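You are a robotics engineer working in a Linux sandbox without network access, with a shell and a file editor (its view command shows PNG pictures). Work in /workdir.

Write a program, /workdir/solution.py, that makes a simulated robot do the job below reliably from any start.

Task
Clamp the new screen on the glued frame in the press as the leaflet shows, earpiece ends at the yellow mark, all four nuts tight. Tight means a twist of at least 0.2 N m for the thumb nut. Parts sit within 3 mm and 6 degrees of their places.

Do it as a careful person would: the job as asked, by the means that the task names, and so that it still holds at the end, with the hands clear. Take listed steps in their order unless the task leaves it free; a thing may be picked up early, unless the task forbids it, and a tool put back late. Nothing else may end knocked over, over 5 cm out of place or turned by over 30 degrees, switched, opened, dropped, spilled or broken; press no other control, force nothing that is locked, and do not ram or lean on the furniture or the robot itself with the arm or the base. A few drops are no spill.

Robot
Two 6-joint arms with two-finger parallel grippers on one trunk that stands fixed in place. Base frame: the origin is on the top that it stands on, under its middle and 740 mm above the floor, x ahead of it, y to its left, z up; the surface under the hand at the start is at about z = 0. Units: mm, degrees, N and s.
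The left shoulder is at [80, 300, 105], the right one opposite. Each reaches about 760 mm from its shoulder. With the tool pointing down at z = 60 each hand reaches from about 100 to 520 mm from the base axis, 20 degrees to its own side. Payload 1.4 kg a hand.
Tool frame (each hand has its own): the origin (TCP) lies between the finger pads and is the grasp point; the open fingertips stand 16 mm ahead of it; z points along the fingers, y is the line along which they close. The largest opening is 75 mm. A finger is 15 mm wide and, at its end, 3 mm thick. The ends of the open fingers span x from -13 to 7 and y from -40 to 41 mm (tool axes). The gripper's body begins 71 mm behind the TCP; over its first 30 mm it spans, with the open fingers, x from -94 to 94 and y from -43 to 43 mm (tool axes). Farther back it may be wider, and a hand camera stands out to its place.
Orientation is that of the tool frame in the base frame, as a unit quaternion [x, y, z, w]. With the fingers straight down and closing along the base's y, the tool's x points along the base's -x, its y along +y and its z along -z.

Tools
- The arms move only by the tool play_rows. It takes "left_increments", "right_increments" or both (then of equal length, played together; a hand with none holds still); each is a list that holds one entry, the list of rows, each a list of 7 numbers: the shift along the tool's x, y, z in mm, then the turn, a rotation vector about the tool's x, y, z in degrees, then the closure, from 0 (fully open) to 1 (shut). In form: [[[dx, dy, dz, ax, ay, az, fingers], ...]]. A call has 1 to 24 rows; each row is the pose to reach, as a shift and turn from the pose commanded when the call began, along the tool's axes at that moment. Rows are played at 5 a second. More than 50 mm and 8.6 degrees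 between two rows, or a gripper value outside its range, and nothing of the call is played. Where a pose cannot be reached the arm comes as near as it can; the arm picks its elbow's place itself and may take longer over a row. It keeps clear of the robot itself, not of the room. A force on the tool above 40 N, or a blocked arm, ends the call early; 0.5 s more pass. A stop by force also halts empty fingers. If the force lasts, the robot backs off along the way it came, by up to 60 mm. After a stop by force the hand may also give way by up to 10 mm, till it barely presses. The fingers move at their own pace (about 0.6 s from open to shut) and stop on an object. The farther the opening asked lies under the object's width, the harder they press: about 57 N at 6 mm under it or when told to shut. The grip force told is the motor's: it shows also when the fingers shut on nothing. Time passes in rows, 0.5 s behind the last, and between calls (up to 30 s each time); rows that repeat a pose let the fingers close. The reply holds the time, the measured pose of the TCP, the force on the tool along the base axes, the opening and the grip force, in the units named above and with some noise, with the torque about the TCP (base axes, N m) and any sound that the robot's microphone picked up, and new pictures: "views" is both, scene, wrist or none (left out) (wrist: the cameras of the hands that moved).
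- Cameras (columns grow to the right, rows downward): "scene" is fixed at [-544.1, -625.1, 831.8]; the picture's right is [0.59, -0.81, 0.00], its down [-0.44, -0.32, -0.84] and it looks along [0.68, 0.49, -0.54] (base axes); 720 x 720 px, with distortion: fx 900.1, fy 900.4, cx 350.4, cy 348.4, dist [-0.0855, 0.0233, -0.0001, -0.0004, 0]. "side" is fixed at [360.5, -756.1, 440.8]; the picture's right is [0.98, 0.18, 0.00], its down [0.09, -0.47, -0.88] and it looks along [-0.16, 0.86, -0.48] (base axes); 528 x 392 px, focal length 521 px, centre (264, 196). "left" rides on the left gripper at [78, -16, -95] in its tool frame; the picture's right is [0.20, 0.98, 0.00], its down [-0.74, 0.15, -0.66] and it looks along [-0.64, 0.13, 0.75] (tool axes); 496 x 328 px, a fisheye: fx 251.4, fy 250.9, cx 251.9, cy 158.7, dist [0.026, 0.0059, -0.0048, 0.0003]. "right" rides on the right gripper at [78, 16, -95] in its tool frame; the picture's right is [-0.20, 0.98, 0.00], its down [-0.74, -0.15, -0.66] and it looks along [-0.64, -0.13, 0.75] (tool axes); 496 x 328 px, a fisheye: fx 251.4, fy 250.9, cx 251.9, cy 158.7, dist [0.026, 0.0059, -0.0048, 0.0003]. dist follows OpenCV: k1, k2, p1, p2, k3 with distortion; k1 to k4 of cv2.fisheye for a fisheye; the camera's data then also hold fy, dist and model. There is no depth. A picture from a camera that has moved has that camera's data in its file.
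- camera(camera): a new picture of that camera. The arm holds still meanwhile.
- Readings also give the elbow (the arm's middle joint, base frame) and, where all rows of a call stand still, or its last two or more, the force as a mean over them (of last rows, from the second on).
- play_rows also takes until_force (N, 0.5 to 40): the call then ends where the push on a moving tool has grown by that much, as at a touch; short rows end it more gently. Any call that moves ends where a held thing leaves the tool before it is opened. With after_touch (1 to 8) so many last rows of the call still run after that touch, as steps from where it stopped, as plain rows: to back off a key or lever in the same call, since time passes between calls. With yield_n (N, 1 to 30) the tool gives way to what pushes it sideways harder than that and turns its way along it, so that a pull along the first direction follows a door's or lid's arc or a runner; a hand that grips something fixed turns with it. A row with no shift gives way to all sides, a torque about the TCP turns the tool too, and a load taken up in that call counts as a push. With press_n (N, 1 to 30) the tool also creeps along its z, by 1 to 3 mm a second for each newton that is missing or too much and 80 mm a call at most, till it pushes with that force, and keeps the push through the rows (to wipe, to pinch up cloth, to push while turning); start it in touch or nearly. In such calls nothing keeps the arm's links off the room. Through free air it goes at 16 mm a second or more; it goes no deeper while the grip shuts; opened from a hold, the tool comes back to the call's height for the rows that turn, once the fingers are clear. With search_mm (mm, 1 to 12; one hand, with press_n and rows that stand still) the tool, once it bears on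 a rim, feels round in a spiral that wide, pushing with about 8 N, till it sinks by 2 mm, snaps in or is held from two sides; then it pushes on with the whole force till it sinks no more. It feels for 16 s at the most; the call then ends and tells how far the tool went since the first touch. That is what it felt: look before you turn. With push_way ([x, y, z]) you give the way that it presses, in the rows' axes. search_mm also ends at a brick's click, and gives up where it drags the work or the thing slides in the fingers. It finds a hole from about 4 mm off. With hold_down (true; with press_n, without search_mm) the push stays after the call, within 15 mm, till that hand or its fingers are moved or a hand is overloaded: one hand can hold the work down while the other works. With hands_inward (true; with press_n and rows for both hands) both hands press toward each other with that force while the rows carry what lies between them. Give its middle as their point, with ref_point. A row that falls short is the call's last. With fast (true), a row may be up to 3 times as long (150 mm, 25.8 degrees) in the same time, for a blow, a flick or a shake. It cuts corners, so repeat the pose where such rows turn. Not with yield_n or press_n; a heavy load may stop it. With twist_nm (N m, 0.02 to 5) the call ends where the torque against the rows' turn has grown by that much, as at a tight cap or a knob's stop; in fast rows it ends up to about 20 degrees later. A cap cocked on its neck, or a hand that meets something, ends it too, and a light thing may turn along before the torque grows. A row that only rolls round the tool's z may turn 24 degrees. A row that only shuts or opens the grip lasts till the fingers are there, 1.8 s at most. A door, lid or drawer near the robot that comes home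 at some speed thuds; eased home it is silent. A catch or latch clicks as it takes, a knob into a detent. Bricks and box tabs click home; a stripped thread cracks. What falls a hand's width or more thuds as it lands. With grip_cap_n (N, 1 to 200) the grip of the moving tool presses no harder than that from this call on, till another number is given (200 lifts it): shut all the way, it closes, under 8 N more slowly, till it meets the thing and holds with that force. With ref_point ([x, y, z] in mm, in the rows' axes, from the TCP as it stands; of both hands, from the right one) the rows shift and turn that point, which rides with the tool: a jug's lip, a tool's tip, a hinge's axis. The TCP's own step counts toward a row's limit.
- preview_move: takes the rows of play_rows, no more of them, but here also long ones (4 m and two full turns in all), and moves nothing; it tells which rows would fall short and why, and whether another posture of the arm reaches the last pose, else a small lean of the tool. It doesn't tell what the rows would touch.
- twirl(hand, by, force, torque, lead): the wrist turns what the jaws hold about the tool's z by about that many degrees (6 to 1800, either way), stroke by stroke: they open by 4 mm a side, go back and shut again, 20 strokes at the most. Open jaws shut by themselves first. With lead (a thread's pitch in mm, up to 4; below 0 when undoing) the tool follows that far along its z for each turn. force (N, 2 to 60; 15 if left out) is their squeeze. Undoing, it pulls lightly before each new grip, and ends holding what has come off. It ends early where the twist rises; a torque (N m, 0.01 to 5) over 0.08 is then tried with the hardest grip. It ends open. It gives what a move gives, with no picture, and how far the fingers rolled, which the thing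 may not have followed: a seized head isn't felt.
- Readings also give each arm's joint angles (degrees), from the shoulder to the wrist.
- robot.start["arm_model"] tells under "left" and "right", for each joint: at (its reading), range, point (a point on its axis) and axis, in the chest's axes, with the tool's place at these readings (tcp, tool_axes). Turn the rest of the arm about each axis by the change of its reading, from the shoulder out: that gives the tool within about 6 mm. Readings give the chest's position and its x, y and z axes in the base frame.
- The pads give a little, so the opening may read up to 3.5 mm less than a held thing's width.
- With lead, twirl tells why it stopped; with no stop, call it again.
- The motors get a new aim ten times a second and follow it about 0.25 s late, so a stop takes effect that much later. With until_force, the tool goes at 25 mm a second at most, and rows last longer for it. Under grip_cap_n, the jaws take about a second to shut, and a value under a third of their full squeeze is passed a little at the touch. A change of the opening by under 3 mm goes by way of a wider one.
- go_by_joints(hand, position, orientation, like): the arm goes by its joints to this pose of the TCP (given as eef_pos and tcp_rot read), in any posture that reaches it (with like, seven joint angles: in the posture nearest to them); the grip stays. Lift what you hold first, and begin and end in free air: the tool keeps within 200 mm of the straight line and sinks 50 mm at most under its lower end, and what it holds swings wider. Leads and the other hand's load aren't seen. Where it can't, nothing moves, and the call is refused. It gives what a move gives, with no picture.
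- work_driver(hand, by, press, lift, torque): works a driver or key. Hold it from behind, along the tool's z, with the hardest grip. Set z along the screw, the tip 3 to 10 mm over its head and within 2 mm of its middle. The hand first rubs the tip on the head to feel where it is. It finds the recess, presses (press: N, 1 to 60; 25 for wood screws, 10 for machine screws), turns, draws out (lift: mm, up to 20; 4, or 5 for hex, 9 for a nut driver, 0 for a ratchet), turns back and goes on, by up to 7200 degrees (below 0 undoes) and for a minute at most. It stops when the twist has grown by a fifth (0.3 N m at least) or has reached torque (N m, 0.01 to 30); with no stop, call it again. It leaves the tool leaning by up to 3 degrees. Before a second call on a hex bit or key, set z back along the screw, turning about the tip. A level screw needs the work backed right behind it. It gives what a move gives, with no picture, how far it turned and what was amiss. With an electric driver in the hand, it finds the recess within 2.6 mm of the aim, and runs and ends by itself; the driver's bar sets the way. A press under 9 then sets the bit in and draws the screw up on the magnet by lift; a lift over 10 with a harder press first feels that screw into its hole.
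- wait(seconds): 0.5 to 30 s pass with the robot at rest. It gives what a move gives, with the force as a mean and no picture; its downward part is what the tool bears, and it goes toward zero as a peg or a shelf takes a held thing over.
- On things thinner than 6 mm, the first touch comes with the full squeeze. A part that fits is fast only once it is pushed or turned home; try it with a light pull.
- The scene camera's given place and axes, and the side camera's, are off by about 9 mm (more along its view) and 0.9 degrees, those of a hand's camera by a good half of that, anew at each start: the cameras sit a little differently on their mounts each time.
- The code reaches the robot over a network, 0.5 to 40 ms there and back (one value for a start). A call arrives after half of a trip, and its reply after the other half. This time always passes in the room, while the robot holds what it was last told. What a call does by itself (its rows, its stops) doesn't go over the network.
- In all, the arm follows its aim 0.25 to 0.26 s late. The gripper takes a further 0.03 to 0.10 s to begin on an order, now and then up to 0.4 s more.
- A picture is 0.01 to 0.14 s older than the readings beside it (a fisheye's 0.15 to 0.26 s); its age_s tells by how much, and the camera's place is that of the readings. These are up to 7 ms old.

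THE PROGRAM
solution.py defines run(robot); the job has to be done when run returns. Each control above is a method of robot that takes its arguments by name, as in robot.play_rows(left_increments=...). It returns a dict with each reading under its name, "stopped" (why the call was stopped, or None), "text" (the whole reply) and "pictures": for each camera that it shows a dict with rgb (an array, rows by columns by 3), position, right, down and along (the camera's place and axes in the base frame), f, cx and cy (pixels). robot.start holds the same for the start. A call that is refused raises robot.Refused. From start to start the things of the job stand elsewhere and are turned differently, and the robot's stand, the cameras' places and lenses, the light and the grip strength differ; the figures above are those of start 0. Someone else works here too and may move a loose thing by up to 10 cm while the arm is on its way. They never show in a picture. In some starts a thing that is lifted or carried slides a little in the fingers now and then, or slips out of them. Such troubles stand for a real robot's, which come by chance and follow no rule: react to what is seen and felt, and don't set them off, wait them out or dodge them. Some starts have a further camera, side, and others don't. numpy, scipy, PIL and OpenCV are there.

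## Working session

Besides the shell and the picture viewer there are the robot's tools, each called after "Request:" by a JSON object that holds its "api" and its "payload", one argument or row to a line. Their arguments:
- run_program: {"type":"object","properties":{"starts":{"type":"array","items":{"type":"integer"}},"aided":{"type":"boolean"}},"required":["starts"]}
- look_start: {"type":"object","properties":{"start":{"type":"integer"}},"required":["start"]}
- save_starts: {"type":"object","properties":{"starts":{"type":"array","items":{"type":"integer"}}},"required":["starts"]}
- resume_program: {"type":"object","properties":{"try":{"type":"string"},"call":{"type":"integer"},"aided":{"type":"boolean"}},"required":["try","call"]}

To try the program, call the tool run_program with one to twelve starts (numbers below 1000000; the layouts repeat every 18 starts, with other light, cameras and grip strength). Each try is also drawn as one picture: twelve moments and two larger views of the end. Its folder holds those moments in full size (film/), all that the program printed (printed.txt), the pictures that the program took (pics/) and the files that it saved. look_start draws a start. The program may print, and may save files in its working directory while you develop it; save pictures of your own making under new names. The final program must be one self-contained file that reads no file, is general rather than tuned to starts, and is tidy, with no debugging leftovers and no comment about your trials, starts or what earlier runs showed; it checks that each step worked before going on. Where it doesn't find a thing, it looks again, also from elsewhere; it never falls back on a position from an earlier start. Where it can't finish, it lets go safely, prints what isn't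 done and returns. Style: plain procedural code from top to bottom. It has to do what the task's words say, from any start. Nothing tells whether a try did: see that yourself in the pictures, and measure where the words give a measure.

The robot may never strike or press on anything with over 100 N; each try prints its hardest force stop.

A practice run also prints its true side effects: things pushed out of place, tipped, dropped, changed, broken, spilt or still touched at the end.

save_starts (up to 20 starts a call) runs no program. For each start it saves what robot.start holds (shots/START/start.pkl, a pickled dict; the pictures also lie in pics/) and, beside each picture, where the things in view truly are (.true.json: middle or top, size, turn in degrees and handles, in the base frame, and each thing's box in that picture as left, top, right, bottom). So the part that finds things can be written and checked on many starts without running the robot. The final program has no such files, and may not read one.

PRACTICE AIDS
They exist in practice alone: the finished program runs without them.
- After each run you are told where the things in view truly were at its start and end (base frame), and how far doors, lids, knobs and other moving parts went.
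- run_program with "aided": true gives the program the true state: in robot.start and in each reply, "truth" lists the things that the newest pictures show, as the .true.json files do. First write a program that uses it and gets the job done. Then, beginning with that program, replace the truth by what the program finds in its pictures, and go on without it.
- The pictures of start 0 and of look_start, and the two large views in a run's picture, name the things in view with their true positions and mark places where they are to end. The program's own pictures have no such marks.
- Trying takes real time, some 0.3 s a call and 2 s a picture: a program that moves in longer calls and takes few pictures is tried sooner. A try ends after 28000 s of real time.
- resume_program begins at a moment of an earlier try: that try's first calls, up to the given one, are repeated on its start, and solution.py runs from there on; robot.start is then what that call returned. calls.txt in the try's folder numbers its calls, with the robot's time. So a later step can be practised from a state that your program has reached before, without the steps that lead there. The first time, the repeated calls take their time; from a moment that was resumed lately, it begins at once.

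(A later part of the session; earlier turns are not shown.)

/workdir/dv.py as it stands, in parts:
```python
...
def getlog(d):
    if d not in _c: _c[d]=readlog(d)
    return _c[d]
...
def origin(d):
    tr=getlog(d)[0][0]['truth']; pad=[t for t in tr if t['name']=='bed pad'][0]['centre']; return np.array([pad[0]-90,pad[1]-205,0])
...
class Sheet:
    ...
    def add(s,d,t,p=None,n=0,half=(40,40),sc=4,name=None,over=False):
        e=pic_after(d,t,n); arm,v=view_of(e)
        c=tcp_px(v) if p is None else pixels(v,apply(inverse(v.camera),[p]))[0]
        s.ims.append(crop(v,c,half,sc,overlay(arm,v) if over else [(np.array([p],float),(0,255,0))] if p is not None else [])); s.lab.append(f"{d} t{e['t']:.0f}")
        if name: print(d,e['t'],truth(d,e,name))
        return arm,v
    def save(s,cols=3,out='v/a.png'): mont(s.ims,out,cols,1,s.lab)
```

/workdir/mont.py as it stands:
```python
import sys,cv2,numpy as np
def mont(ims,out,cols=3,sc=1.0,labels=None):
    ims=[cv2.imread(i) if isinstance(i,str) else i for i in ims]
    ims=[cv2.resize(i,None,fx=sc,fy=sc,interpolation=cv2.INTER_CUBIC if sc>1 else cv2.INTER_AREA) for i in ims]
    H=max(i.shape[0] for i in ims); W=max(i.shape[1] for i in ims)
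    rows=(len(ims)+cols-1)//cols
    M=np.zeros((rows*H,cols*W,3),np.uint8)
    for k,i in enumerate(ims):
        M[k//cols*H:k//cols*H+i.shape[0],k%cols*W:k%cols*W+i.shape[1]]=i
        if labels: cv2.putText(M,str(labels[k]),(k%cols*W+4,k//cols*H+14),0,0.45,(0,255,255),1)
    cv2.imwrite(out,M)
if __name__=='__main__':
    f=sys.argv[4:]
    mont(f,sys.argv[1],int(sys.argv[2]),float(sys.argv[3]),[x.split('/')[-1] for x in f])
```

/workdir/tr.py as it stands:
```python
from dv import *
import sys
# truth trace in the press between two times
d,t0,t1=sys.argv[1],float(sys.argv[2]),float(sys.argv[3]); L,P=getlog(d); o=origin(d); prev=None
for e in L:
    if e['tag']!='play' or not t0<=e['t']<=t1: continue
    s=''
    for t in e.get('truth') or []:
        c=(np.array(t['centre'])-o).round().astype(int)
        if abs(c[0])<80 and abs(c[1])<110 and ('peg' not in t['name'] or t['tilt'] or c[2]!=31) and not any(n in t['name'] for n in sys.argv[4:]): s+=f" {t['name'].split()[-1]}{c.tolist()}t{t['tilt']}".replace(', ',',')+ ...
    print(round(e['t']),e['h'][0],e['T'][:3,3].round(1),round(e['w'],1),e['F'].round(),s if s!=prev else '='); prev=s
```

```bash
cd /workdir && python summ.py -q 020_start10 020_start14 020_start9 | cut -c1-250; tail -22 runs/020_start10/notes.txt | cut -c1-160
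```

```text
## 020_start10
c208 t378 | bed pad left [92 205 18] 1.0 D 2.4 cf g56.8 tilt21 >[0,0,27],3.3 | rehearsed [-0 -0 31] [0 0] | rehearsed [-1 -0 29] [1 0] p2 s0.8/1.0
c239 t435 | glued frame left [1 204 18] 1.0 D 2.1 cf g57.1 tilt21 >[0,0,33.5],3.3 STOP stopped in row 8 (left hand): the held thing left the tool [] | SETBACK the left arm did not get through: stopped in row 8 (left hand): the held thing left the too
c251 t451 s0.0/-0.1
c300 t538 | glued frame left [10 198 18] 1.0 D 2.4 cf g56.7 tilt21 >[0,0,33.5],3.5 | rehearsed [-1 -0 23] [1 0] | rehearsed [-0 -1 23] [1 2] p1 s0.9/1.0
c325 t585 | new screen left [-90 204 17] 1.0 D 4.4 cf g56.6 tilt21 STOP stopped in row 5 (left hand): the held thing left the tool [] | SETBACK the left arm did not get through: stopped in row 5 (left hand): the held thing left the tool; the comm
c334 t600 s0.7/-0.0
c383 t687 | new screen left [-90 205 17] 1.0 D 4.5 cf g56.9 tilt21 >[0,0,37],3.6 | rehearsed [-1 0 16] [0 -0] | rehearsed [0 -0 16] [0 0] p1 s0.9/1.0
c407 t732 | pressure plate right [147 -297 11] 0.9 R 14.2 cf
c414 t750 cf | shove pressure plate right [148 -298 12] [-32 2 0] 16.1 cf cf | SETBACK the pressure plate is not where it was
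c431 t789 s0.0/0.0
c479 t874 cf | shove pressure plate right [141 -294 13] [-32 3 0] 16.0 cf cf | SETBACK the pressure plate is not where it was
c496 t912 s0.0/0.0
c544 t997 | pressure plate right [133 -295 14] 1.0 D 3.0 cf g57.7 tilt14 >[0,0,45],1.0 | rehearsed [-0 0 14] [0 -0] | rehearsed [-0 -0 14] [1 0] p2 s0.8/1.0
c573 t1050 | clamp bar left [0 306 13] 1.0 D 1.2 cf g17.2 tilt14 >[0,38,56],0.7 STOP stopped in row 13 (left hand): the held thing left the tool [] | SETBACK the left arm did not get through: stopped in row 13 (left hand): the held thing left the too
c588 t1074 s0.0/0.0 s0.0/0.0
c637 t1161 | clamp bar left [89 371 13] 1.0 D 1.6 cf g16.8 tilt21 | Traceback (most recent call last): | File "solution.py", line 1923, in run | try: _run(robot) | ~~~~^^^^^^^ | File "solution.py", line 1911, in run | done = assemble(robot) | File "s
## 020_start14
c104 t190 | peg right [-143 -367 22] 1.0 D 1.4 cf g10.9 tilt7 >[-35.5,-52,36],0.9 SLID p1 h-0.7 s0.9/1.0
c127 t230 | peg right [70 -346 30] 1.0 D 1.7 cf g10.4 tilt14 >[35.5,-52,36],1.1 STOP stopped in row 8 (right hand): the held thing left the tool ['heard: thud'] | SETBACK the right arm did not get through: stopped in row 8 (right hand): the held thin
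c141 t252 s0.1/0.0 s0.1/0.0 s0.1/0.0
c189 t337 | peg right [51 -341 14] 0.0 D 5.6 cf g10.5 tilt44 >[35.5,-52,36],3.1 p1 h0.1 s0.9/0.9
c211 t376 | peg right [-193 -353 22] 1.0 D 9.0 cf g10.6 tilt20 >[35.5,52,36],7.2 p1 h0.3 s0.8/0.9
c236 t423 | shove peg right [-234 -260 22] [-58 58 0] 20.9 STOP None ["right hand out of reach, approached as far as the arm can: row 1 (row 1: the arm would meet the robot's | SETBACK the right arm did not get through: out of reach
c240 t435 s0.2/0.0
c288 t520 | shove peg right [-233 -261 22] [0 58 0] 20.6 !body
   ... x 3
c326 t520 | peg right [-233 -261 22] 1.0 R 24.3 !body
   ... x 1
c340 t566 | shove peg right [-233 -260 22] [1 82 0] 25.3 !body
c349 t566 | shove peg right [-233 -260 22] [-57 59 0] 26.4 STOP stopped in row 8 (right hand): the arm was blocked (arm near the robot's body) [] | SETBACK the right arm did not get through: stopped in row 8 (right hand): the arm was blocked (arm nea
c352 t586 s0.3/0.0
c400 t671 | shove peg right [-233 -260 22] [-57 59 0] 26.4 !body
   ... x 2
c428 t671 | peg right [-233 -260 22] 1.0 R 28.7 !body
   ... x 4
c472 t733 | shove peg right [-234 -260 22] [-55 61 0] 31.1 STOP stopped in row 9 (right hand): the arm was blocked (arm near the robot's body) [] | SETBACK the right arm did not get through: stopped in row 9 (right hand): the arm was blocked (arm nea
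c475 t748 s0.1/0.0
c523 t833 | shove peg right [-233 -260 22] [-0 83 0] 31.5 !body
c533 t833 | peg right [-233 -260 22] 1.0 R 31.6 cf !body
c537 t855 | shove peg right [-233 -260 22] [-2 82 0] 31.5 !body
c546 t855 | peg right [-233 -260 22] 1.0 R 32.4 !body
c556 t855 | shove peg right [-233 -260 22] [-2 82 0] 32.6 !body
c566 t855 | peg right [-233 -260 22] 1.0 R 33.2 !body
c576 t855 | shove peg right [-233 -260 22] [-2 82 0] 34.1 !body
c585 t855 | shove peg right [-233 -260 22] [-60 56 0] 34.3 STOP stopped in row 11 (right hand): the arm was blocked (arm near the robot's body) [] | SETBACK the right arm did not get through: stopped in row 11 (right hand): the arm was blocked (arm n
c588 t902 s0.1/0.0
c636 t987 | shove peg right [-233 -261 22] [-59 57 0] 33.7 !body
c644 t987 | shove peg left [-233 -261 22] [-59 57 0] 34.1 !body
c649 t987 | peg right [-233 -261 22] 1.0 R 34.2 !body
   ... x 1
c663 t1022 | peg right [-234 -260 22] 1.0 R 36.7 !body
   ... x 1
c683 t1022 | shove peg right [-234 -260 22] [-0 58 0] 37.4 !body
c691 t1022 | shove peg right [-234 -260 22] [-58 58 0] 38.7 STOP stopped in row 8 (right hand): the arm was blocked (arm near the robot's body) [] | SETBACK the right arm did not get through: stopped in row 8 (right hand): the arm was blocked (arm ne
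c694 t1056 s0.1/0.0
c742 t1140 | shove peg left [-233 -261 22] [-58 58 0] 37.3 !body
## 020_start9
c54 t94 | peg left [-155 -50 6] -0.0 D 4.7 cf
c58 t110 | peg left [-157 -49 6] -0.0 R 13.7 cf g10.4 tilt44 | set down 2.6 [-100 0 14] 0.0 cf
c78 t163 | peg left [-96 1 14] -0.0 D 2.6 cf g10.3 tilt48 >[0,-68.5,36],1.0 p1 h-0.1 s0.9/1.0
c208 t395 | peg right [217 -246 22] 1.0 D 7.0 cf g10.4 tilt48 >[-35.5,52,36],3.0 p1 h-1.0 s0.9/0.3
c234 t444 | bed pad left [92 205 18] 1.0 D 1.8 cf g57.1 tilt14 >[0,0,27],2.8 | rehearsed [1 -1 27] [-0 1] | rehearsed [-0 -0 27] [-0 1] p3 s0.8/1.0
c267 t509 | glued frame left [-0 204 18] 1.0 D 1.4 cf g57.4 tilt14 >[0,0,33.5],2.8 | rehearsed [-1 -0 19] [0 0] | rehearsed [-1 -0 18] [2 1] p3 s0.8/0.8
c296 t557 | new screen left [-90 204 17] 1.0 D 3.4 cf g56.8 tilt7 >[0,0,37],2.8 | rehearsed [-1 -1 13] [1 1] | rehearsed [0 0 14] [1 1] p2 s0.7/0.8 | SETBACK the new screen does not sit in its place
c322 t600 s0.6/0.6
c371 t688 | pressure plate right [88 -214 14] 1.0 D 4.1 cf g57.4 tilt28 >[0,0,45],0.9 | rehearsed [-1 0 14] [1 -0] | rehearsed [-2 -0 11] [2 0] p2 s0.8/1.0
c424 t781 | clamp bar left [-67 384 11] 0.9 D 2.9 cf g17.3 tilt27 >[0,-38,56],0.2 p1 h6.6 h6.3 s0.7/0.9
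c447 t821 | spacer left [-193 -93 8] -0.0 D 6.2 cf cf g14.6 tilt0 >[-52,38,65.5],0.0 p1 h-1.2 s0.7/0.9
c497 t901 | spacer right [112 -312 12] 1.0 D 2.8 cf g13.8 tilt35 >[52,-38,65.5],0.8 p1 h-2.3 s0.8/0.4
c523 t946 | spacer right [141 -409 4] 1.0 D 4.5 cf | SETBACK the spacer is not where it was
c526 t951 s0.3/0.3
c574 t1037 cf | spacer left [107 168 20] 0.0 D 8.2 cf
c580 t1057 cf | spacer left [111 168 15] 0.0 R 13.6 cf cf
c589 t1081 cf | shove spacer left [111 169 15] [-33 -0 0] 13.6 cf cf | SETBACK the spacer is not where it was
c605 t1131 s0.3/0.3
c653 t1217 cf | shove spacer left [110 239 16] [-32 1 0] 13.6 cf | SETBACK the spacer is not where it was
c659 t1240 s0.3/0.3
c707 t1325 | spacer left [-113 240 19] 0.0 R 12.3 cf | SETBACK the spacer is not where it was
c710 t1337 s0.2/0.2
c758 t1424 cf | spacer left [104 167 23] 0.0 D 6.8 cf
c764 t1442 cf | spacer left [104 168 22] 0.0 D 6.8 cf
c770 t1460 cf | SETBACK the spacer is not where it was
c773 t1472 s0.3/0.3
c821 t1558 | spacer right [141 -407 4] 1.0 D 4.5 cf g13.5 tilt40 >[52,38,65.5],1.8 p1 h-0.5 s0.8/0.3
c844 t1600 | nut left [-50 -174 18] 1.0 D 0.9 cf g24.7 tilt7 >[-52,38,80],0.0 p1 thr148.0/84.1/6.5 p1 thr148.0/85.4/7.3 p2 thr148.0/83.8/0.2 s0.7/0.9
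c885 t1698 | nut left [-100 -234 18] 1.0 D 1.3 cf g24.6 tilt21 >[-52,-38,80],0.0 p1 thr148.0/85.1/7.6 p1 thr148.0/83.4/0.7 s0.8/0.8
c916 t1760 | nut left [-144 -296 12] 0.7 D 2.6 cf g24.8 tilt20 >[52,38,80],0.3 p1 thr152.0/84.2/0.6 s0.7/0.9
c968 t1858 nl nl nl nl round [----] [4.9 5 4.9 5]
c1255 t2515 nl nl nl nl round [----] [5.5 5.5 5.4 5.5]
c1301 t2608 nl nl TW nl TW TW TW nl TW round [--np.-_np.-_] [6.0 6.0 6.0 6.0]
c1406 t2758 nl TW nl nl nl round [np.T_np.T_np.T_np.T_] [6.5 6.1 6.1 6.1]
c1530 t2887 nl nl nl nl round [np.T_np.T_np.T_np.T_] [6.6 6.2 6.1 6.2]
c1592 t2952 nl nl nl nl round [np.T_np.T_np.T_np.T_] [6.6 6.2 6.1 6.2]
c1638 t3004 nl nl nl nl round [np.T_np.T_np.T_np.T_] [6.6 6.3 6.1 6.3]
c1683 t3056 nl nl nl nl round [np.T_np.T_np.T_np.T_] [6.6 6.3 6.2 6.3]
c1731 t3109 nl nl nl nl round [np.T_np.T_np.T_np.T_] [6.6 6.3 6.2 6.3]
c1773 t3158 nl nl nl nl round [np.T_np.T_np.T_np.T_] [6.6 6.4 6.2 6.4]
    install(robot, kind)
    ~~~~~~~^^^^^^^^^^^^^
  File "solution.py", line 1838, in install
    plan = take(robot, plan)
  File "solution.py", line 1466, in take
    observe(robot, arm)
    ~~~~~~~^^^^^^^^^^^^
  File "solution.py", line 1379, in observe
    take_bearings(view)
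    ~~~~~~~~~~~~~^^^^^^
  File "solution.py", line 538, in take_bearings
    add_sight(arm, view.joints, fit)
    ~~~~~~~~~^^^^^^^^^^^^^^^^^^^^^^^
  File "solution.py", line 527, in add_sight
    arm.sights.append((joints, fit.pose, np.linalg.cholesky(inverse(doubt))))
                                         ~~~~~~~~~~~~~~~~~~^^^^^^^^^^^^^^^^
    r = gufunc(a, signature=signature)
    raise LinAlgError("Matrix is not positive definite")
numpy.linalg.LinAlgError: Matrix is not positive definite
```

```bash
cd /workdir && python summ.py -q 020_start{1,6,8,11,13,16,0,15,4} | grep -v "rehearsed" | cut -c1-215 | sed 's/np.T_/T/g; s/np.-_/-/g'; sed -n '/^def add_sight/,/^def calibrate_arm/p' src/b_vision.py;  sed -n '/^def fit_pose/,/^def ramp/p' src/b_vision.py
```

```text
## 020_start1
c177 t319 | peg left [-18 -369 30] 1.0 D 6.7 cf g10.4 tilt51 >[35.5,52,36],0.9 p1 h-1.1 s0.8/1.0
c406 t709 | spacer right [69 -414 4] 1.0 D 2.6 cf g14.1 tilt35 SLID >[52,-38,65.5],1.5 p1 h11.9 h-2.9 s0.7/0.5
c429 t749 | spacer right [80 -303 12] 1.0 D 4.2 cf g14.8 tilt40 >[52,38,65.5],1.5 p1 h-2.0 s0.8/0.4
c480 t841 | nut left [-130 -248 18] 1.0 D 1.4 cf g24.1 tilt21 >[-52,-38,80],0.1 p1 thr152.0/85.5/8.5 p2 thr152.0/83.8/0.2 s0.8/0.9
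c562 t995 nl nl nl nl round [----] [5 5 5 5]
c886 t1698 nl nl nl nl round [----] [5.6 5.6 5.6 5.6]
c944 t1806 nl TW nl TW nl TW nl TW round [TTTT] [6.1 6.1 6.1 6.1]
c1141 t2023 nl nl nl nl round [TTTT] [6.1 6.1 6.1 6.1]
## 020_start6
c54 t94 | peg left [-182 42 22] 1.0 D 0.5 cf g10.7 tilt7 >[0,68.5,36],0.0 STOP stopped in row 9 (left hand): the held thing left the tool [] | SETBACK the left arm did not get through: stopped in row 9 (left hand): 
c66 t120 s0.2/0.0 s0.1/0.0 s0.1/0.0 s0.1/0.0 s0.1/0.0 s0.2/0.0
c373 t669 | pressure plate right [106 -370 14] 1.0 D 4.0 cf g57.8 tilt28 >[0,0,45],1.7 | SETBACK something is in the way of the right hand
c392 t704 | set down inf [105 -369 14] 1.0 cf s0.0/0.0
c534 t956 | spacer left [-133 -5 12] 1.0 D 0.5 cf
c614 t1098 | spacer left [-137 -9 4] 1.0 D 6.5 cf
c617 t1102 cf | SETBACK the spacer is not where it was
c621 t1114 s0.2/0.3
c770 t1387 | nut left [-121 -293 18] 1.0 D 2.2 cf g24.5 tilt28 >[52,-38,80],0.4 STOP stopped in row 15 (left hand): the held thing left the tool [] | SETBACK the left arm did not get through: stopped in row 15 (left
c784 t1410 s0.0/0.0
c866 t1564 nl nl nl nl round [----] [4.9 5 5 4.9]
c1145 t2198 nl nl nl nl round [----] [5.5 5.5 5.4 5.5]
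c1192 t2297 nl TW TW nl TW TW TW nl TW nl TW round [--T-] [6.0 6.0 6.0 6.0]
c1297 t2443 nl nl nl nl round [TTTT] [6.0 6.1 6.0 6.1]
c1345 t2502 nl nl nl nl round [TTTT] [6.1 6.1 6.0 6.1]
c1383 t2546 nl nl nl nl round [TTTT] [6.1 6.1 6.0 6.1]
c1420 t2590 nl nl nl nl round [TTTT] [6.1 6.1 6.0 6.1]
c1457 t2633 nl nl nl nl round [TTTT] [6.2 6.1 6.0 6.1]
c1497 t2679 nl nl nl nl round [TTTT] [6.2 6.1 6.1 6.1]
## 020_start8
c165 t280 | peg left [-11 -177 30] 1.0 D 2.3 cf g11.0 tilt10 >[-35.5,52,36],0.7 SLID p1 h-1.6 s0.9/1.0
c278 t485 | pressure plate right [85 -206 14] 1.0 D 4.4 cf g57.3 tilt28 STOP stopped in row 5 (right hand): the held thing left the tool [] | SETBACK the right arm did not get through: stopped in row 5 (right hand):
c291 t509 s0.0/0.0
c339 t597 | pressure plate right [80 -207 14] 1.0 D 4.5 cf g57.2 tilt28 SLID >[0,0,45],2.6 >[0,0,45],inf | set down 2.8 [-240 -80 6] 1.0 cf
c445 t787 | spacer right [185 -279 7] 0.0 D 7.6 cf cf g14.6 tilt28 >[-52,-38,65.5],1.2 p1 h2.3 h-1.6 s0.8/0.7
c475 t845 | spacer right [-91 -103 16] -0.0 D 9.2 cf cf g14.8 tilt28 >[-52,38,65.5],1.4 p1 h0.6 s0.8/0.6
c629 t1125 | nut left [-63 -254 18] 1.0 D 2.4 cf g24.0 tilt28 >[52,-38,80],0.7 p8 thr140.0/83.4/0.3 s0.8/0.9
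c665 t1195 nl nl nl nl round [----] [5 5 5 5]
c966 t1870 nl nl nl nl round [----] [5.6 5.6 5.6 5.6]
c1018 t1974 nl TW nl TW nl TW nl TW round [-TTT] [6.2 6.1 6.1 6.1]
c1172 t2160 nl nl nl nl round [TTTT] [6.2 6.1 6.1 6.1]
## 020_start11
c146 t257 | peg right [-6 -461 22] 1.0 D 3.3 cf g10.5 tilt14 >[-35.5,52,36],2.7 p1 h-0.6 s0.5/0.0 | SETBACK the peg does not sit in its place
c169 t298 s0.1/0.0 s0.9/1.0
c218 t385 | peg right [113 -180 30] 1.0 D 5.2 cf g10.2 tilt44 >[35.5,52,36],2.2 p2 h5.9 h-0.9 s0.5/0.9
c414 t734 | spacer left [93 13 16] -0.0 R 9.7 cf g13.7 tilt21 | set down 3.4 [-190 0 8] 0.7 cf | SETBACK the spacer is not where it was
c434 t774 s0.3/0.3 s0.3/0.1 s0.2/0.2 s0.2/0.3
c550 t974 | spacer right [-135 -408 4] 1.0 D 2.2 cf g14.7 tilt28 >[52,38,65.5],1.4 p20 >[52,38,65.5],1.5 p2 h-0.6 s0.8/0.6
c633 t1133 | nut right [-69 -389 10] 1.0 D 2.6 cf | SETBACK the nut is not where it was
c636 t1138 s0.0/0.0 s0.0/0.0 s0.0/0.0
c684 t1223 | nut right [-69 -389 10] 1.0 D 3.1 cf cf cf g24.6 tilt35 SLID >[-52,38,80],0.6 p1 thr148.0/82.2/0.3 s0.7/0.8
c715 t1281 | nut left [-145 -210 11] 0.7 D 3.6 cf g24.9 tilt18 >[52,38,80],0.4 p1 thr148.0/83.9/0.7 s0.8/0.9
c746 t1345 | nut right [-238 -321 10] 1.0 D 5.6 cf g24.5 tilt20 >[52,-38,80],2.9 p1 thr12.0/82.3/0.1 s0.6/0.9
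c772 t1388 nl nl nl nl round [----] [5 5 5 5]
c1098 t2094 nl nl nl nl round [----] [5.6 5.6 5.6 5.6]
c1156 t2203 nl TW nl TW nl TW nl TW round [TTTT] [6.1 6.1 6.1 6.1]
c1349 t2418 nl nl nl nl round [TTTT] [6.1 6.1 6.2 6.1]
c1395 t2477 nl nl nl nl round [TTTT] [6.2 6.1 6.2 6.1]
c1439 t2529 nl nl nl nl round [TTTT] [6.2 6.2 6.2 6.2]
c1481 t2578 nl nl nl nl round [TTTT] [6.2 6.2 6.3 6.2]
## 020_start13
c105 t192 | peg left [-184 -146 22] 1.0 D 0.9 cf g10.8 tilt7 >[0,-68.5,36],0.3 p8 h0.0 s0.9/1.0
c160 t286 | peg left [32 -124 30] 1.0 D 2.2 cf | SETBACK the peg is not where it was
c163 t290 s0.1/0.0 s0.1/0.0
c237 t431 cf | shove peg right [71 -140 13] [6 32 0] 15.6 cf cf | SETBACK the peg is not where it was
c256 t487 s0.1/0.0
c305 t574 | shove peg right [69 -140 14] [48 31 0] 16.7 cf cf
c318 t614 | peg right [107 -109 13] -0.0 R 19.5 cf g10.4 tilt35 | set down 6.8 [-80 -150 14] 0.0 cf
c339 t663 | peg right [-83 -150 14] 0.0 D 5.1 cf g10.7 tilt51 >[35.5,-52,36],3.4 p7 h-0.0 s0.9/0.9
c608 t1143 | spacer right [122 -337 12] 1.0 D 4.8 cf | SETBACK the spacer is not where it was
c611 t1148 s0.3/0.3
c659 t1234 cf | spacer left [107 239 21] 0.1 D 9.9 cf cf | SETBACK the spacer is not where it was
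c668 t1265 s0.3/0.3
c716 t1349 | spacer right [122 -338 12] 1.0 D 4.8 cf g13.9 tilt44 >[52,38,65.5],1.1 p1 h-1.0 s0.7/0.4
c764 t1437 | nut left [-145 -111 10] 1.0 D 1.1 cf cf cf cf g24.8 tilt28 SLID >[-52,-38,80],0.0 p1 thr152.0/82.9/0.7 s0.7/0.8
c851 t1593 nl nl nl nl round [----] [5 5 5 5]
c1145 t2246 nl nl nl nl round [----] [5.6 5.6 5.6 5.6]
c1197 t2354 nl TW nl TW nl TW nl TW round [TTTT] [6.1 6.1 6.1 6.1]
c1394 t2569 nl nl nl nl round [TTTT] [6.1 6.1 6.1 6.1]
## 020_start16
c54 t95 | peg right [6 -384 30] 1.0 D 0.6 cf g10.6 tilt7 >[0,-68.5,36],0.0 p15 h3.1 h2.7 s0.9/1.0
c121 t227 | peg right [-185 -275 22] 1.0 D 1.2 cf g10.5 tilt7 >[-35.5,-52,36],0.7 STOP stopped in row 10 (right hand): the held thing left the tool ['heard: thud'] | SETBACK the right arm did not get through: stoppe
c133 t246 s0.1/0.0 s0.1/0.0 s0.2/0.0 s0.2/0.0
c181 t332 | peg right [-278 -397 5] 0.0 D 6.7 !body
   ... x 1
c201 t332 | peg right [-278 -397 5] 0.0 R 16.7 cf g10.7 tilt0 | set down 4.7 [-50 -160 14] 0.0 cf
c221 t392 | peg right [-50 -160 14] -0.0 D 4.7 cf g10.6 tilt48 SLID >[-35.5,-52,36],2.7 p1 h0.2 s0.9/0.9
c820 t1439 | nut right [-133 -292 10] 1.0 D 6.7 cf g24.2 tilt28 >[52,38,80],1.2 p1 thr124.0/83.9/0.5 s0.8/0.9
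c844 t1481 nr nr nr nr round [----] [5 5 5 5]
c1152 t2157 nr nr nr nr round [----] [5.6 5.6 5.6 5.6]
c1205 t2260 nr TW nr TW nr TW nr TW round [TTTT] [6.1 6.0 6.1 6.1]
c1395 t2472 nr nr nr nr round [TTTT] [6.1 6.1 6.1 6.1]
c1439 t2527 nr nr nr nr round [TTTT] [6.1 6.1 6.2 6.1]
## 020_start0
c172 t308 | peg right [128 -309 30] 1.0 D 8.7 cf g10.3 tilt44 >[35.5,52,36],5.7 p1 h-0.2 s0.8/1.0
c348 t616 | spacer right [-116 -386 10] 0.8 D 1.3 cf cf g14.6 tilt28 >[-52,-38,65.5],0.4 p1 h7.1 h6.8 s0.8/0.6 | SETBACK the spacer does not sit in its place
c380 t675 s0.3/0.4 s0.7/0.7 s0.3/0.3 s0.3/0.3
c429 t765 | spacer left [-51 -38 69] 1.0 D 0.6 cf g14.7 tilt7 SLID >[-52,38,65.5],0.0 p4 h-1.2 s0.8/0.8
c479 t854 | spacer right [7 -387 9] 0.8 D 2.5 cf g14.8 tilt9 SLID >[52,-38,65.5],0.8 p1 h0.0 s0.5/0.5
c506 t905 | spacer right [90 -335 12] 1.0 D 4.4 cf g13.8 tilt40 SLID >[52,38,65.5],1.8 p2 h12.4 h-1.3 s0.4/0.5
c636 t1150 nl nl nl nl round [----] [4.9 5 5 5]
c929 t1819 nl nl nl nl round [----] [5.5 5.5 5.4 5.5]
c975 t1912 nl TW nl TW nl TW nl TW TW round [--T-] [6.0 6.0 6.0 6.0]
c1098 t2074 nl nl nl nl round [TTTT] [6.2 6.0 6.0 6.1]
c1182 t2162 nl nl nl nl round [TTTT] [6.2 6.1 6.0 6.1]
c1232 t2219 nl nl nl nl round [TTTT] [6.2 6.1 6.0 6.1]
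## 020_start15
c474 t850 | nut left [-144 -78 12] 0.7 D 1.6 cf g24.8 tilt16 >[-52,38,80],0.0 p1 thr148.0/83.6/0.5 s0.7/0.9
c499 t899 | nut left [-193 -347 10] 1.0 D 4.5 cf g24.7 tilt44 >[52,38,80],0.0 SLID p1 thr164.0/83.3/0.5 s0.7/1.0
c525 t950 | nut right [-144 -366 10] 1.0 D 5.5 cf g25.0 tilt20 SLID >[52,-38,80],3.4 p1 thr16.0/81.5/6.1 p1 thr16.0/80.7/3.2 p1 thr16.0/81.0/3.8 p1 thr16.0/81.6/5.3 p1 thr16.0/80.9/4.2 p1 thr16.0/81.2/7.2 p1 thr16.0
c624 t1128 s0.7/0.9
c673 t1217 nl nl nl nl round [----] [5 5 4.9 5]
c967 t1884 nl nl nl nl round [----] [5.5 5.5 5.5 5.5]
c1014 t1982 nl TW TW nl TW nl TW nl TW round [-TTT] [6.1 6.1 6.1 6.1]
c1209 t2200 nl nl nl nl round [TTTT] [6.2 6.1 6.1 6.1]
c1253 t2257 nl nl nl nl round [TTTT] [6.2 6.1 6.1 6.1]
## 020_start4
c54 t94 | peg left [-166 -101 6] 0.0 R 14.8 cf g10.7 tilt21 | set down 2.8 [-80 -150 14] 0.0 cf
c75 t147 | peg left [-78 -151 13] -0.0 D 3.2 cf g10.7 tilt48 >[0,-68.5,36],0.7 p1 h-0.2 s0.9/1.0
c163 t297 | peg right [7 -425 22] 1.0 D 2.4 cf g10.4 tilt28 >[-35.5,-52,36],1.6 p7 h0.8 s0.9/1.0
c398 t724 | spacer right [-149 -296 7] 0.0 D 6.8 cf g13.6 tilt28 >[-52,-38,65.5],4.8 SLID p1 h10.1 h9.7 p1 h7.0 h6.5 s0.9/0.9
c476 t872 | spacer right [-144 -370 4] 1.0 D 6.4 cf g13.8 tilt35 >[52,-38,65.5],0.8 p1 h-0.8 s0.7/0.5
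c577 t1058 | nut left [95 493 11] 0.7 D 7.0 cf | SETBACK the nut is not where it was
c581 t1069 s0.0/0.0
c655 t1206 nl nl nl nl round [----] [5 5 5 5]
c940 t1844 nl nl nl nl round [----] [5.6 5.6 5.6 5.6]
c988 t1949 nl TW TW nl TW nl TW nl TW round [-TTT] [6.2 6.1 6.0 6.1]
c1159 t2147 nl nl nl nl round [TTTT] [6.3 6.2 6.0 6.2]
c1212 t2210 nl nl nl nl round [TTTT] [6.3 6.2 6.1 6.2]
def add_sight(arm, joints, fit):
    """Learn from a fitted pose of the TCP, in each direction as much as its picture tells."""
    doubt = inverse(fit.certainty / 10 + 1e-6 * np.eye(6)) + np.diag(np.repeat([0.7, 0.003], 3) ** 2)
    arm.sights.append((joints, fit.pose, np.linalg.cholesky(inverse(doubt))))
    learn_arm_error(arm)
    arm.sighted, arm.missed = joints, step_between(modelled_pose(arm, joints, arm.error), fit.pose)


def take_bearings(view, spread=3.0, reaches=(6, 4, 3, 2), least=25):
    """Correct the camera's pose in a view, and the arm's error model, by what the view shows of the station."""
    arm = view.arm
    fit = fit_station(view, modelled_pose(arm, view.joints, arm.error), spread, reaches)
    good = fit.matched >= least and fit.share > 0.55
    if good:
        add_sight(arm, view.joints, fit)
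    view.camera = true_pose(arm, view.joints) @ arm.mount
    view.fit = fit  #D
    return good


def calibrate_arm(arm, views):
def fit_pose(guess, spread, views, to_camera, edges, reaches, slack=0.05, whole=False):
    """Move a pose until a model's edges lie on those in the pictures.

    spread says how far off the guess may be along and about its own axes, slack by how many pixels each picture.
    to_camera(view, poses) gives the transforms from the model to the camera; edges(view, transform) lists the model's
    edges as (points, directions, cue, which are not hidden). With whole, edges count also where the fingers show.
    The result holds the pose and how many of the points in sight match.
    """
    pose = guess
    nudge = np.array([1e-3] * 3 + [1e-5] * 3)
    nudges = twist(np.vstack([0 * nudge, np.diag(nudge)]))
    # Unknowns: the step of the pose, how far outward all edges seem to lie, and the shift of each picture.
    firmness = np.diag(np.concatenate([spread, [0.25], [slack] * 2 * len(views)]) ** -2.0)
    step = np.zeros(len(firmness))
    for reach in reaches:
        slopes, gaps, sighted = [np.zeros((0, len(step)))], [np.zeros(0)], 0
        for view, column in zip(views, range(7, len(step), 2)):
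            transforms, moved = to_camera(view, pose @ nudges), step[column:column + 2]
            mask = view.whole if whole else view.free
            for points, directions, cue, clear in edges(view, transforms[0]):
                spots = pixels(view, apply(transforms, points))
                normals = unit(pixels(view, apply(transforms[0], points + 0.2 * directions)) - spots[0])[:, ::-1] * [-1, 1]
                shown = in_mask(mask, spots[0]) & clear
                if not shown.any():
                    continue
                spots, normals = spots[:, shown] + moved, normals[shown]
                gap, strength = find_edges(view, spots[0], normals, reach, cue)
                found = (strength > 4) & in_mask(mask, spots[0] + gap[:, None] * normals)
                slope = np.zeros((len(gap), len(step)))
                slope[:, :6] = ((spots[1:] - spots[0]) * normals).sum(2).T / nudge
                slope[:, 6], slope[:, column:column + 2] = 1, normals
                slopes.append(slope[found])
                gaps.append((gap + normals @ moved)[found])
                sighted += len(gap)
        slope, gap = np.vstack(slopes), np.concatenate(gaps)
        drift, step[:6] = np.append(step_between(guess, pose), 0 * step[6:]), 0
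        for _ in range(6):
            weight = 2 / (1 + ((slope @ step - gap) / max(reach / 5, 0.5)) ** 2) / max(1, reach / 3) ** 2
            step = np.linalg.solve(slope.T * weight @ slope + firmness, slope.T * weight @ gap - firmness @ drift)
        pose = pose @ twist(step[:6])
    misses = slope @ step - gap
    matched = int(np.sum(np.abs(misses) < 0.9))
    return Record(pose=pose, sighted=sighted, matched=matched, share=matched / max(sighted, 12), bias=step[6],
                  score=np.exp(-2 * misses ** 2).sum() / max(sighted, 12), certainty=(slope.T * weight @ slope)[:6, :6])


# ---------------------------------------------------------------- colours

def ramp(value, low, high):
```

```bash
cd /workdir && awk '/== call 1406/{f=1} f' runs/020_start9/notes.txt | grep "screw\|^nut\|^round" | awk '{ if ($1=="screw") printf "%.0f/%.2f/%.1f ", $2,$3,$4; else if ($1=="nut") printf "\n n "; else printf "\n%s", $0 }' | cut -c1-330 | head -24; echo; echo; awk '/== call 944/{f=1} f' runs/020_start1/notes.txt | grep "screw\|^nut\|^round" | awk '{ if ($1=="screw") printf "%.0f/%.2f/%.1f ", $2,$3,$4; else if ($1=="nut") printf "\n n "; else printf "\n%s", $0 }' | cut -c1-700; grep -c . runs/020_start9/calls.txt; ls runs/020_start9 | grep -v state | head -20
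```

```text
 n 3/0.04/0.9 7/0.11/0.9 132/0.01/-0.2 135/0.20/1.7 138/0.20/2.1 141/0.19/2.1 144/0.21/2.2 146/0.25/2.3 149/0.26/2.2 151/0.25/2.5 154/0.26/2.5 156/0.25/2.4 159/0.34/2.5 161/0.29/2.5 163/0.33/2.6 165/0.31/2.9 167/0.38/2.8 169/0.33/3.0 170/0.33/3.0 172/0.36/2.9 174/0.36/2.9 176/0.38/2.9 177/0.45/3.0 
 n 3/0.14/1.3 7/0.27/1.7 9/0.21/1.9 12/0.26/2.5 14/0.26/2.2 17/0.28/2.5 19/0.34/2.6 21/0.30/2.5 23/0.36/2.1 25/0.34/2.3 27/0.29/2.6 29/0.26/2.3 31/0.36/2.6 33/0.30/2.7 35/0.34/2.8 37/0.37/2.6 39/0.38/2.7 40/0.36/2.7 42/0.43/3.1 43/0.38/3.2 45/0.36/3.0 47/0.37/3.1 48/0.36/3.1 50/0.37/3.1 52/0.46/3.2 
 n 3/0.20/1.3 6/0.22/1.8 9/0.35/2.0 11/0.25/1.9 13/0.32/2.2 15/0.29/2.1 18/0.26/2.3 20/0.33/2.1 22/0.31/2.4 24/0.35/2.3 26/0.39/2.3 27/0.33/2.2 29/0.34/2.7 31/0.42/2.8 33/0.35/2.9 34/0.37/2.6 36/0.44/3.1 37/0.52/3.5 
 n 3/0.28/1.8 6/0.29/1.7 8/0.27/2.1 10/0.24/1.8 13/0.25/1.9 15/0.35/2.2 17/0.33/1.8 19/0.32/2.5 21/0.33/2.5 23/0.34/2.3 25/0.37/2.6 27/0.32/2.8 29/0.43/2.9 30/0.33/3.0 32/0.36/2.9 34/0.35/2.9 35/0.40/2.6 37/0.39/3.1 38/0.41/3.1 40/0.39/2.9 41/0.37/2.7 43/0.36/2.6 45/0.24/2.6 47/0.35/2.1 49/0.25/2.1 52/0.35/2.9 53/0.49/3.1 
round [np.True_, np.True_, np.True_, np.True_] [6.53 6.18 6.14 6.18]
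 n 3/0.32/2.2 5/0.44/2.5 7/0.38/2.8 8/0.37/2.5 10/0.31/2.5 12/0.32/2.2 14/0.28/1.7 16/0.25/2.0 19/0.40/2.3 20/0.43/2.6 22/0.38/2.7 23/0.44/2.8 25/0.42/3.0 26/0.50/3.4 
 n 3/0.22/1.7 6/0.34/2.4 8/0.38/2.7 10/0.32/2.9 12/0.30/2.8 14/0.43/2.9 15/0.33/2.7 17/0.34/2.4 19/0.32/3.0 21/0.46/2.9 
 n 3/0.50/2.6 
 n 3/0.29/2.2 6/0.37/2.1 7/0.38/2.4 9/0.41/2.5 10/0.34/3.1 12/0.39/3.0 14/0.43/2.7 15/0.39/2.9 17/0.48/2.5 
round [np.True_, np.True_, np.True_, np.True_] [6.6  6.24 6.15 6.23]
 n 3/0.58/3.2 
 n 3/0.25/2.1 6/0.31/2.3 8/0.36/2.7 10/0.44/2.4 11/0.40/2.4 13/0.47/2.8 
 n 3/0.33/2.5 5/0.43/3.2 7/0.51/3.5 
 n 3/0.32/2.0 5/0.27/2.4 8/0.38/3.1 9/0.43/3.2 11/0.44/3.1 12/0.43/3.2 14/0.43/3.4 15/0.45/3.5 
round [np.True_, np.True_, np.True_, np.True_] [6.61 6.27 6.17 6.27]
 n 3/0.48/3.3 
 n 3/0.31/2.4 6/0.39/2.6 7/0.35/2.6 9/0.33/2.4 11/0.31/2.7 13/0.40/2.6 14/0.49/3.1 
 n 3/0.40/2.3 5/0.45/3.5 
 n 3/0.31/2.5 6/0.32/2.7 8/0.32/2.5 10/0.28/2.2 12/0.24/2.1 14/0.37/2.4 16/0.47/3.0 
round [np.True_, np.True_, np.True_, np.True_] [6.62 6.31 6.18 6.32]
 n 3/0.56/3.6 
 n 3/0.44/2.6 5/0.43/2.5 6/0.39/2.6 8/0.36/2.1 10/0.35/2.1 11/0.33/2.4 13/0.41/2.6 15/0.47/3.4 
 n 3/0.31/2.5 6/0.56/3.8 



 n 3/0.13/1.4 7/0.09/0.9 85/-0.01/-0.1 89/0.22/1.4 91/0.22/1.6 94/0.19/1.7 97/0.21/1.7 100/0.18/1.5 103/0.16/1.8 106/0.20/1.9 109/0.24/1.8 111/0.22/1.7 114/0.26/2.0 116/0.21/2.0 119/0.26/2.1 122/0.27/2.2 124/0.23/2.4 127/0.26/2.3 129/0.27/1.7 132/0.26/1.8 134/0.26/2.2 136/0.28/2.0 139/0.26/2.1 141/0.21/2.4 144/0.27/2.3 146/0.28/2.4 149/0.28/2.5 151/0.28/2.5 153/0.26/2.3 156/0.34/2.1 157/0.29/2.3 160/0.26/2.2 3/0.28/1.9 6/0.28/2.3 8/0.36/2.3 10/0.31/2.1 12/0.36/2.6 14/0.39/2.7 15/0.30/2.4 17/0.32/2.8 19/0.37/2.6 21/0.33/2.7 23/0.33/2.9 25/0.35/2.8 26/0.36/2.5 28/0.44/2.6 30/0.37/2.6 31/0.35/2.7 33/0.37/2.7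 35/0.39/2.6 36/0.35/2.8 38/0.40/2.6 39/0.38/2.7 41/0.48/2.8 
 n 3/0.14/0.9 7/0.14/1.4 120/0.05/-0.1 123/0.25/1.9 126/0.25/2.0 128/0.25/2.1 131/0.21/2.5 133/0.23/2.6 136/0.28/2.3 138/0.28/2.5 141/0.29/2.3 143/0.30/2.5 145/0.29/2.4 147/0.34/2.5 149/0.28/2.5 151/0.30/2.6 154/0.34/2.5 155/0.29/2.5 158/0.33/2.5 160/0.32/2.5 162/0.36/2.6 163/0.32/2.4 165/0.31/2.5 167/0.32/2.8 169/0.37/2.7 171/0.31/2.8 173/0.32/2.8 175/0.30/3.0 177/0.40/2.7 179/0.30/2.6 181/0.40/2.7 182/0.34/2.8 184/0.29/2.7 186/0.34/2.7 188/0.33/2.7 190/0.36/2.7 192/0.40/2.5 193/0.37/2.7 195/0.36/2.9 197/0.37/2.8 198/0.42/2.5 200/0.36/3.1 201/0.44/2.8 203/0.45/3.0 
 n 3/0.11/1.1 7/0.10/1.3 130/0.04/-0.1 134/0.13/2.1 137/0.16/1.5 3/0.23/1.5 6/0.14/1.2 9/0.29/1.2 12/0.19/2.1 15/0.20/1.6 17/0.27/1.5 20/0.18/1.9 23/0.28/2.2 25/0.30/2.1 27/0.30/2.3 29/0.34/2.0 31/0.34/1.9 33/0.33/2.2 35/0.28/2.4 37/0.31/2.3 39/0.33/2.4 41/0.34/2.5 43/0.33/2.7 45/0.29/2.4 47/0.36/2.4 49/0.28/2.8 51/0.33/2.8 53/0.31/2.7 55/0.36/2.9 57/0.28/2.4 59/0.37/2.6 61/0.47/3.0 
 n 3/0.13/0.8 7/0.07/1.0 162/0.02/-0.1 166/0.26/1.9 168/0.24/2.1 171/0.20/1.9 174/0.23/2.0 176/0.31/2.4 179/0.32/2.3 181/0.28/1.9 183/0.27/2.3 185/0.28/2.2 187/0.34/2.7 189/0.23/2.4 192/0.35/2.6 194/0.40/2.8 195/0.37/3.1 197/0.41/3.0 198/0.37/3.1 200/0.36/3.0 202/0.42/3.0 203/0.38/3.2 205/0.37/3.3 206/0.44/3.3 208/0.56/3.7 
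round [np.True_, np.True_, np.True_, np.True_] [6.16 6.16 6.15 6.18]
 n 3/0.41/2.9 5/0.52/3.1 
 n 3/0.38/2.7 5/0.64/3.9 
 n 3/0.29/2.4 6/0.38/2.9 7/0.33/2.8 9/0.49/2.6 
 n 3/0.57/2.9 
round [np.True_, np.True_, np.True_, np.True_] [6.17 6.18 6.18 6.19]
1816
calls.txt
film
film.png
log.pkl
notes.txt
pics
printed.txt
solution.py
```

```bash
cd /workdir && cat > t85.py <<'EOF'
from dv import *
for d,t0 in (('020_start9',2600),('020_start6',2290),('020_start11',2200)):
    L,P=getlog(d); o=origin(d); prev={}
    print(d)
    out={}
    for e in L:
        if e['tag']!='play' or e['t']<t0: continue
        for t in e.get('truth') or []:
            if 'nut' in t['name']:
                c=(np.array(t['centre'])-o).round().astype(int); k=(np.sign(c[0]),np.sign(c[1]))
                out.setdefault(k,[])
                if not out[k] or abs(out[k][-1][1]-t['yaw'])>0.5: out[k].append((round(e['t']),t['yaw'],int(c[2])))
    for k,v in out.items(): print(' ',[int(a) for a in k],' '.join(f'{t}:{y:.0f}' for t,y,z in v)[-420:],'z',v[-1][2])
    print([t for t in L[-1]['truth'] if 'nut' in t['name']][:1])
EOF
python t85.py
```

```text
020_start9
[]
020_start6
[]
020_start11
[]
```

```bash
cd /workdir && python tr.py 020_start10 1018 1052 pad frame screen | cut -c1-220; awk '/== call 544/{f=1} /== call 573/{f=0} f' runs/020_start10/notes.txt | grep -v travel | cut -c1-130 | sed 's/  */ /g'; echo; awk '/== call 373/{f=1} /== call 392/{f=0} f' runs/020_start6/notes.txt | grep -v travel | cut -c1-130 | sed 's/  */ /g'; python tr.py 020_start6 685 704 pad frame screen | cut -c1-200
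```

```text
1019 r [ 126.1 -299.3   60. ] 57.7 [-2.  0. -3.]  peg[0,-70,31]t4
1020 r [ 126.2 -299.3   59.9] 57.7 [ 0.  0. -2.] =
1024 r [-1.7 -6.  85. ] 57.7 [ 2.  1. -1.]  plate[-2,-2,73]t2y90 peg[0,-70,31]t4
1025 r [-1.7 -5.2 85. ] 57.7 [ 2.  0. -2.]  plate[-2,-1,73]t2y90 peg[0,-70,31]t4
1027 r [-0.9 -3.2 66.8] 57.7 [-0. -1. -3.]  plate[-2,2,56]t1y90 peg[0,-70,31]t4
1030 r [-1.2 -4.5 74.8] 57.7 [ 0.  0. -2.]  plate[-1,0,64]t0y90 peg[0,-70,31]t4
1032 r [-0.1 -4.5 77.1] 57.7 [-0. -0. -2.]  plate[0,0,66]t0y90 peg[0,-70,31]t4
1032 r [-0.1 -4.5 77.2] 57.7 [ 1. -1. -2.] =
1035 r [-0.6 -4.3 70.6] 57.7 [ 1.  1. -2.]  plate[0,0,60]t1y90 peg[0,-70,31]t4
1038 r [-0.5 -5.2 70.7] 57.7 [ 1.  0. -1.] =
1040 r [ 0.  -3.3 57.5] 57.7 [-0.  0.  2.]  plate[1,1,47]t1y90 peg[0,-69,31]t3
1041 r [-1. -5. 69.] 57.7 [-0. -0. -3.]  plate[-1,0,58]t0y90 peg[0,-69,31]t3
1042 r [-0.9 -5.  69.1] 57.7 [-0. -1. -3.] =
1045 r [ 0.3 -4.1 57.3] 57.7 [0. 0. 2.]  plate[0,1,47]t1y90 peg[0,-69,31]t2
1046 r [ 0.3 -4.5 56.5] 57.7 [ 1. -0.  4.]  plate[0,1,46]t1y90 peg[0,-69,31]t1
1048 r [ 0.4 -4.3 56.8] 64.6 [-0. -0.  1.]  plate[0,0,45]t0y90 peg[20,68,30]t90 peg[27,-69,30]t90
1049 r [-0.1 -5.4 95. ] 64.6 [ 0. -1. -0.] =
1050 r [-0.2 -5.5 95.1] 64.6 [-1. -0. -0.] =
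== call 544 t 997.4 02:39:59 cpu 68
pressure plate right [ 133.27 -295.95 14. ] 1.0 True 3.08
 bearings 119 121 [ 0.48 0.21 -0.13] [0.22 0. 0.19]
 close fit [-0.83 1.8 0. ] ((0.84), (1.0), (1.0))
 settle [3.34 2.22 2.35] [ 0.05 0.22 -0.26 0.18 -0.17 -0.09]
 settle [3.22 2.14 2.49] [ 0.09 0.26 -0.52 0.21 -0.34 -0.14]
 settle [3.11 2.16 2.59] [ 0.14 0.23 -0.73 0.16 -0.5 -0.17]
 grip 57.7 [-0.6 -1.2 2.1] 75 tilt 14.0 True 2.62
 held 197 215 0.82 [ 0.14 -0.06 -0.09 0.31 0.2 -0.2 ] slid 0.82 [ 0.13 -0.06 -0.06 0.31 0.21 -0.2 ] 
 bearings 116 127 [ 0.62 -0.1 0.04] [ 0.25 -0.01 0.04]
 goal [ 0. 0. 45.] 1.02
 held 200 214 0.84 [ 0.24 0.1 -0.42 0.38 0.24 -0. ] slid 0.85 [ 0.29 0.12 -0.52 0.39 0.24 -0. ] 
 bearings 83 85 [0.43 0.18 0.31] [-0.03 -0.06 -0.07]
 settle [ 1.11 -1.31 12.77] [ 0.2 -1.41 -0.74 0.28 0.33 -0.15]
 settle [1.33 0.01 4.81] [ 0.17 -1.72 -0.72 0.15 0.37 -0.16]
 settle [0.28 0.02 2.44] [ 0.18 -1.72 -0.82 0.27 0.4 -0.16]
 held 198 214 0.84 [ 0.07 0.13 -0.17 0.39 0.01 0.01] slid 0.85 [ 0.07 0.13 -0.17 0.38 0.01 0. ] 
 bearings 81 84 [0.35 0.28 0.21] [ 0. 0.02 -0.09]
 rehearsed [-0.67 0.16 14.16] [ 0.54 -0.13]
 rehearsed [-0.58 -0.75 14.26] [1. 0.47]
 poke [-0.09 1.14 1.05] [1. 0.47] [-0.1 0.3 1.9]
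 held 194 214 0.82 [-0.07 0.12 -0.08 0.36 -0.14 0.01] slid 0.84 [ 0.85 0.15 -0.54 0.26 -0.4 -0.05] 
 bearings 80 82 [0.5 0.24 0.43] [-0.02 0.06 -0.07]
 poke [0.17 0.37 0.95] [ 1.06 -0.22] [0.5 0.2 1.6]
 bearings 98 137 [-0.78 0.73 -0.03] [ 0.02 0.07 -0.3 ]
 sits [ 0.18 -0.33 -0.08] [ 0. -0.25 0.33] 0.87 169 1.0

== call 373 t 669.9 02:32:58 cpu 39
pressure plate right [ 106.13 -370.37 14. ] 1.0 True 4.07
 bearings 12 12 [0.49 1.2 0.07] [-0.21 0.06 -0.17]
 close fit [-0.35 1.25 0. ] ((0.96), (1.0), (1.0))
 settle [-1.55 1.6 2.19] [ 0.08 -0.09 -0.1 0.18 -0.01 0.17]
 settle [-1.15 0.61 2.06] [ 0.11 -0.25 -0.06 0.3 -0.03 0.27]
 settle [-0.75 0.21 2.17] [ 0.13 -0.37 -0.09 0.45 -0.02 0.28]
 grip 57.8 [-0.3 0. -0.4] 75 tilt 28.0 True 3.54
 held 210 233 0.83 [-0.8 0.01 -0.07 0.13 -0.05 -0.03] slid 0.83 [-0.82 0.01 -0.03 0.14 -0.05 -0.03] 
 bearings 14 15 [0.49 1.2 0.07] [-0.21 0.06 -0.17]
 goal [ 0. 0. 45.] 1.73
 held 204 232 0.76 [ 0. 0.02 0.3 0.3 0.22 -0.02] slid 0.76 [-0.01 0.01 0.35 0.3 0.23 -0.03] 
 bearings 71 71 [ 0.98 -0.69 -0.3 ] [0.03 0.1 0.1 ]
SETBACK something is in the way of the right hand
687 r [ 103.4 -366.9   26. ] 74.9 [1. 0. 1.] 
689 r [ 103.  -366.    26.1] 74.9 [0. 1. 1.] =
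691 r [ 102.6 -365.6   26. ] 74.9 [0. 0. 1.] =
692 r [ 102.2 -365.8   26.2] 57.8 [-0.  0. -0.] =
694 r [  97.5 -366.7   63. ] 57.8 [-1. -1. -4.] =
695 r [  97.5 -366.7   63.2] 57.8 [-0.  0. -3.] =
700 r [ 17.7 -36.7 117.2] 57.8 [-2. -2. -3.]  plate[19,-34,106]t2y80
702 r [  1.2 -10.2  90.7] 57.8 [ 2.  2. -1.]  plate[2,-8,78]t2y89
703 r [  1.3 -10.4  89.5] 57.8 [ 1.  2. -2.] =
```

```bash
cd /workdir && cat > t86.py <<'EOF'
from dv import *
d='020_start10'; L,P=getlog(d); o=origin(d)
for e in L:
    if e['tag']=='play' and 1044<e['t']<1050:
        print(round(e['t'],1),[l for l in e['text'].splitlines() if 'hear' in l or 'sound' in l],[(t['name'].split()[-1],(np.array(t['centre'])-o).round().astype(int).tolist(),t['tilt'],t['yaw']) for t in e['truth'] if abs(t['centre'][1]-o[1])<110])
S=Sheet()
S.add(d,1031,p=(0,0,40),half=(150,110),sc=2); S.add(d,1041.5,p=(0,0,40),half=(150,110),sc=2); S.add(d,1049.5,p=(0,0,40),half=(150,110),sc=2); S.save(3)
EOF
python t86.py
```

```text
1044.8 [] [('pad', [-1, -1, 27], 0, -90.0), ('frame', [0, -1, 33], 0, -90.0), ('screen', [0, 1, 38], 1, -90.0), ('plate', [0, 1, 47], 1, 90.0), ('peg', [36, -52, 31], 0, -58.0), ('peg', [-36, 52, 31], 0, 83.0), ('peg', [36, 52, 31], 0, -72.0), ('peg', [0, 69, 31], 0, -82.0), ('peg', [-36, -52, 31], 0, 4.0), ('peg', [0, -69, 31], 2, 14.0), ('spacer', [-122, -30, 13], 0, -86.0)]
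1045.6 [] [('pad', [-1, -1, 27], 0, -90.0), ('frame', [0, -1, 33], 0, -90.0), ('screen', [0, 1, 38], 1, -91.0), ('plate', [0, 1, 46], 1, 90.0), ('peg', [36, -52, 31], 0, -58.0), ('peg', [-36, 52, 31], 0, 83.0), ('peg', [36, 52, 31], 0, -72.0), ('peg', [0, 69, 31], 0, -82.0), ('peg', [-36, -52, 31], 0, 4.0), ('peg', [0, -69, 31], 1, 14.0), ('spacer', [-122, -30, 13], 0, -86.0)]
1047.7 [] [('pad', [-1, 0, 27], 0, -90.0), ('frame', [0, 0, 33], 0, -90.0), ('screen', [0, 0, 37], 0, -90.0), ('plate', [0, 0, 45], 0, 90.0), ('peg', [36, -52, 31], 0, -58.0), ('peg', [-36, 52, 31], 0, 83.0), ('peg', [36, 52, 31], 0, -72.0), ('peg', [20, 68, 30], 90, -91.0), ('peg', [-36, -52, 31], 0, 4.0), ('peg', [27, -69, 30], 90, -97.0), ('spacer', [-122, -30, 13], 0, -86.0)]
1049.3 [] [('pad', [-1, 0, 27], 0, -90.0), ('frame', [0, 0, 33], 0, -90.0), ('screen', [0, 0, 37], 0, -90.0), ('plate', [0, 0, 45], 0, 90.0), ('peg', [36, -52, 31], 0, -58.0), ('peg', [-36, 52, 31], 0, 83.0), ('peg', [36, 52, 31], 0, -72.0), ('peg', [20, 68, 30], 90, -91.0), ('peg', [-36, -52, 31], 0, 4.0), ('peg', [27, -69, 30], 90, -97.0), ('spacer', [-122, -30, 13], 0, -86.0)]
```

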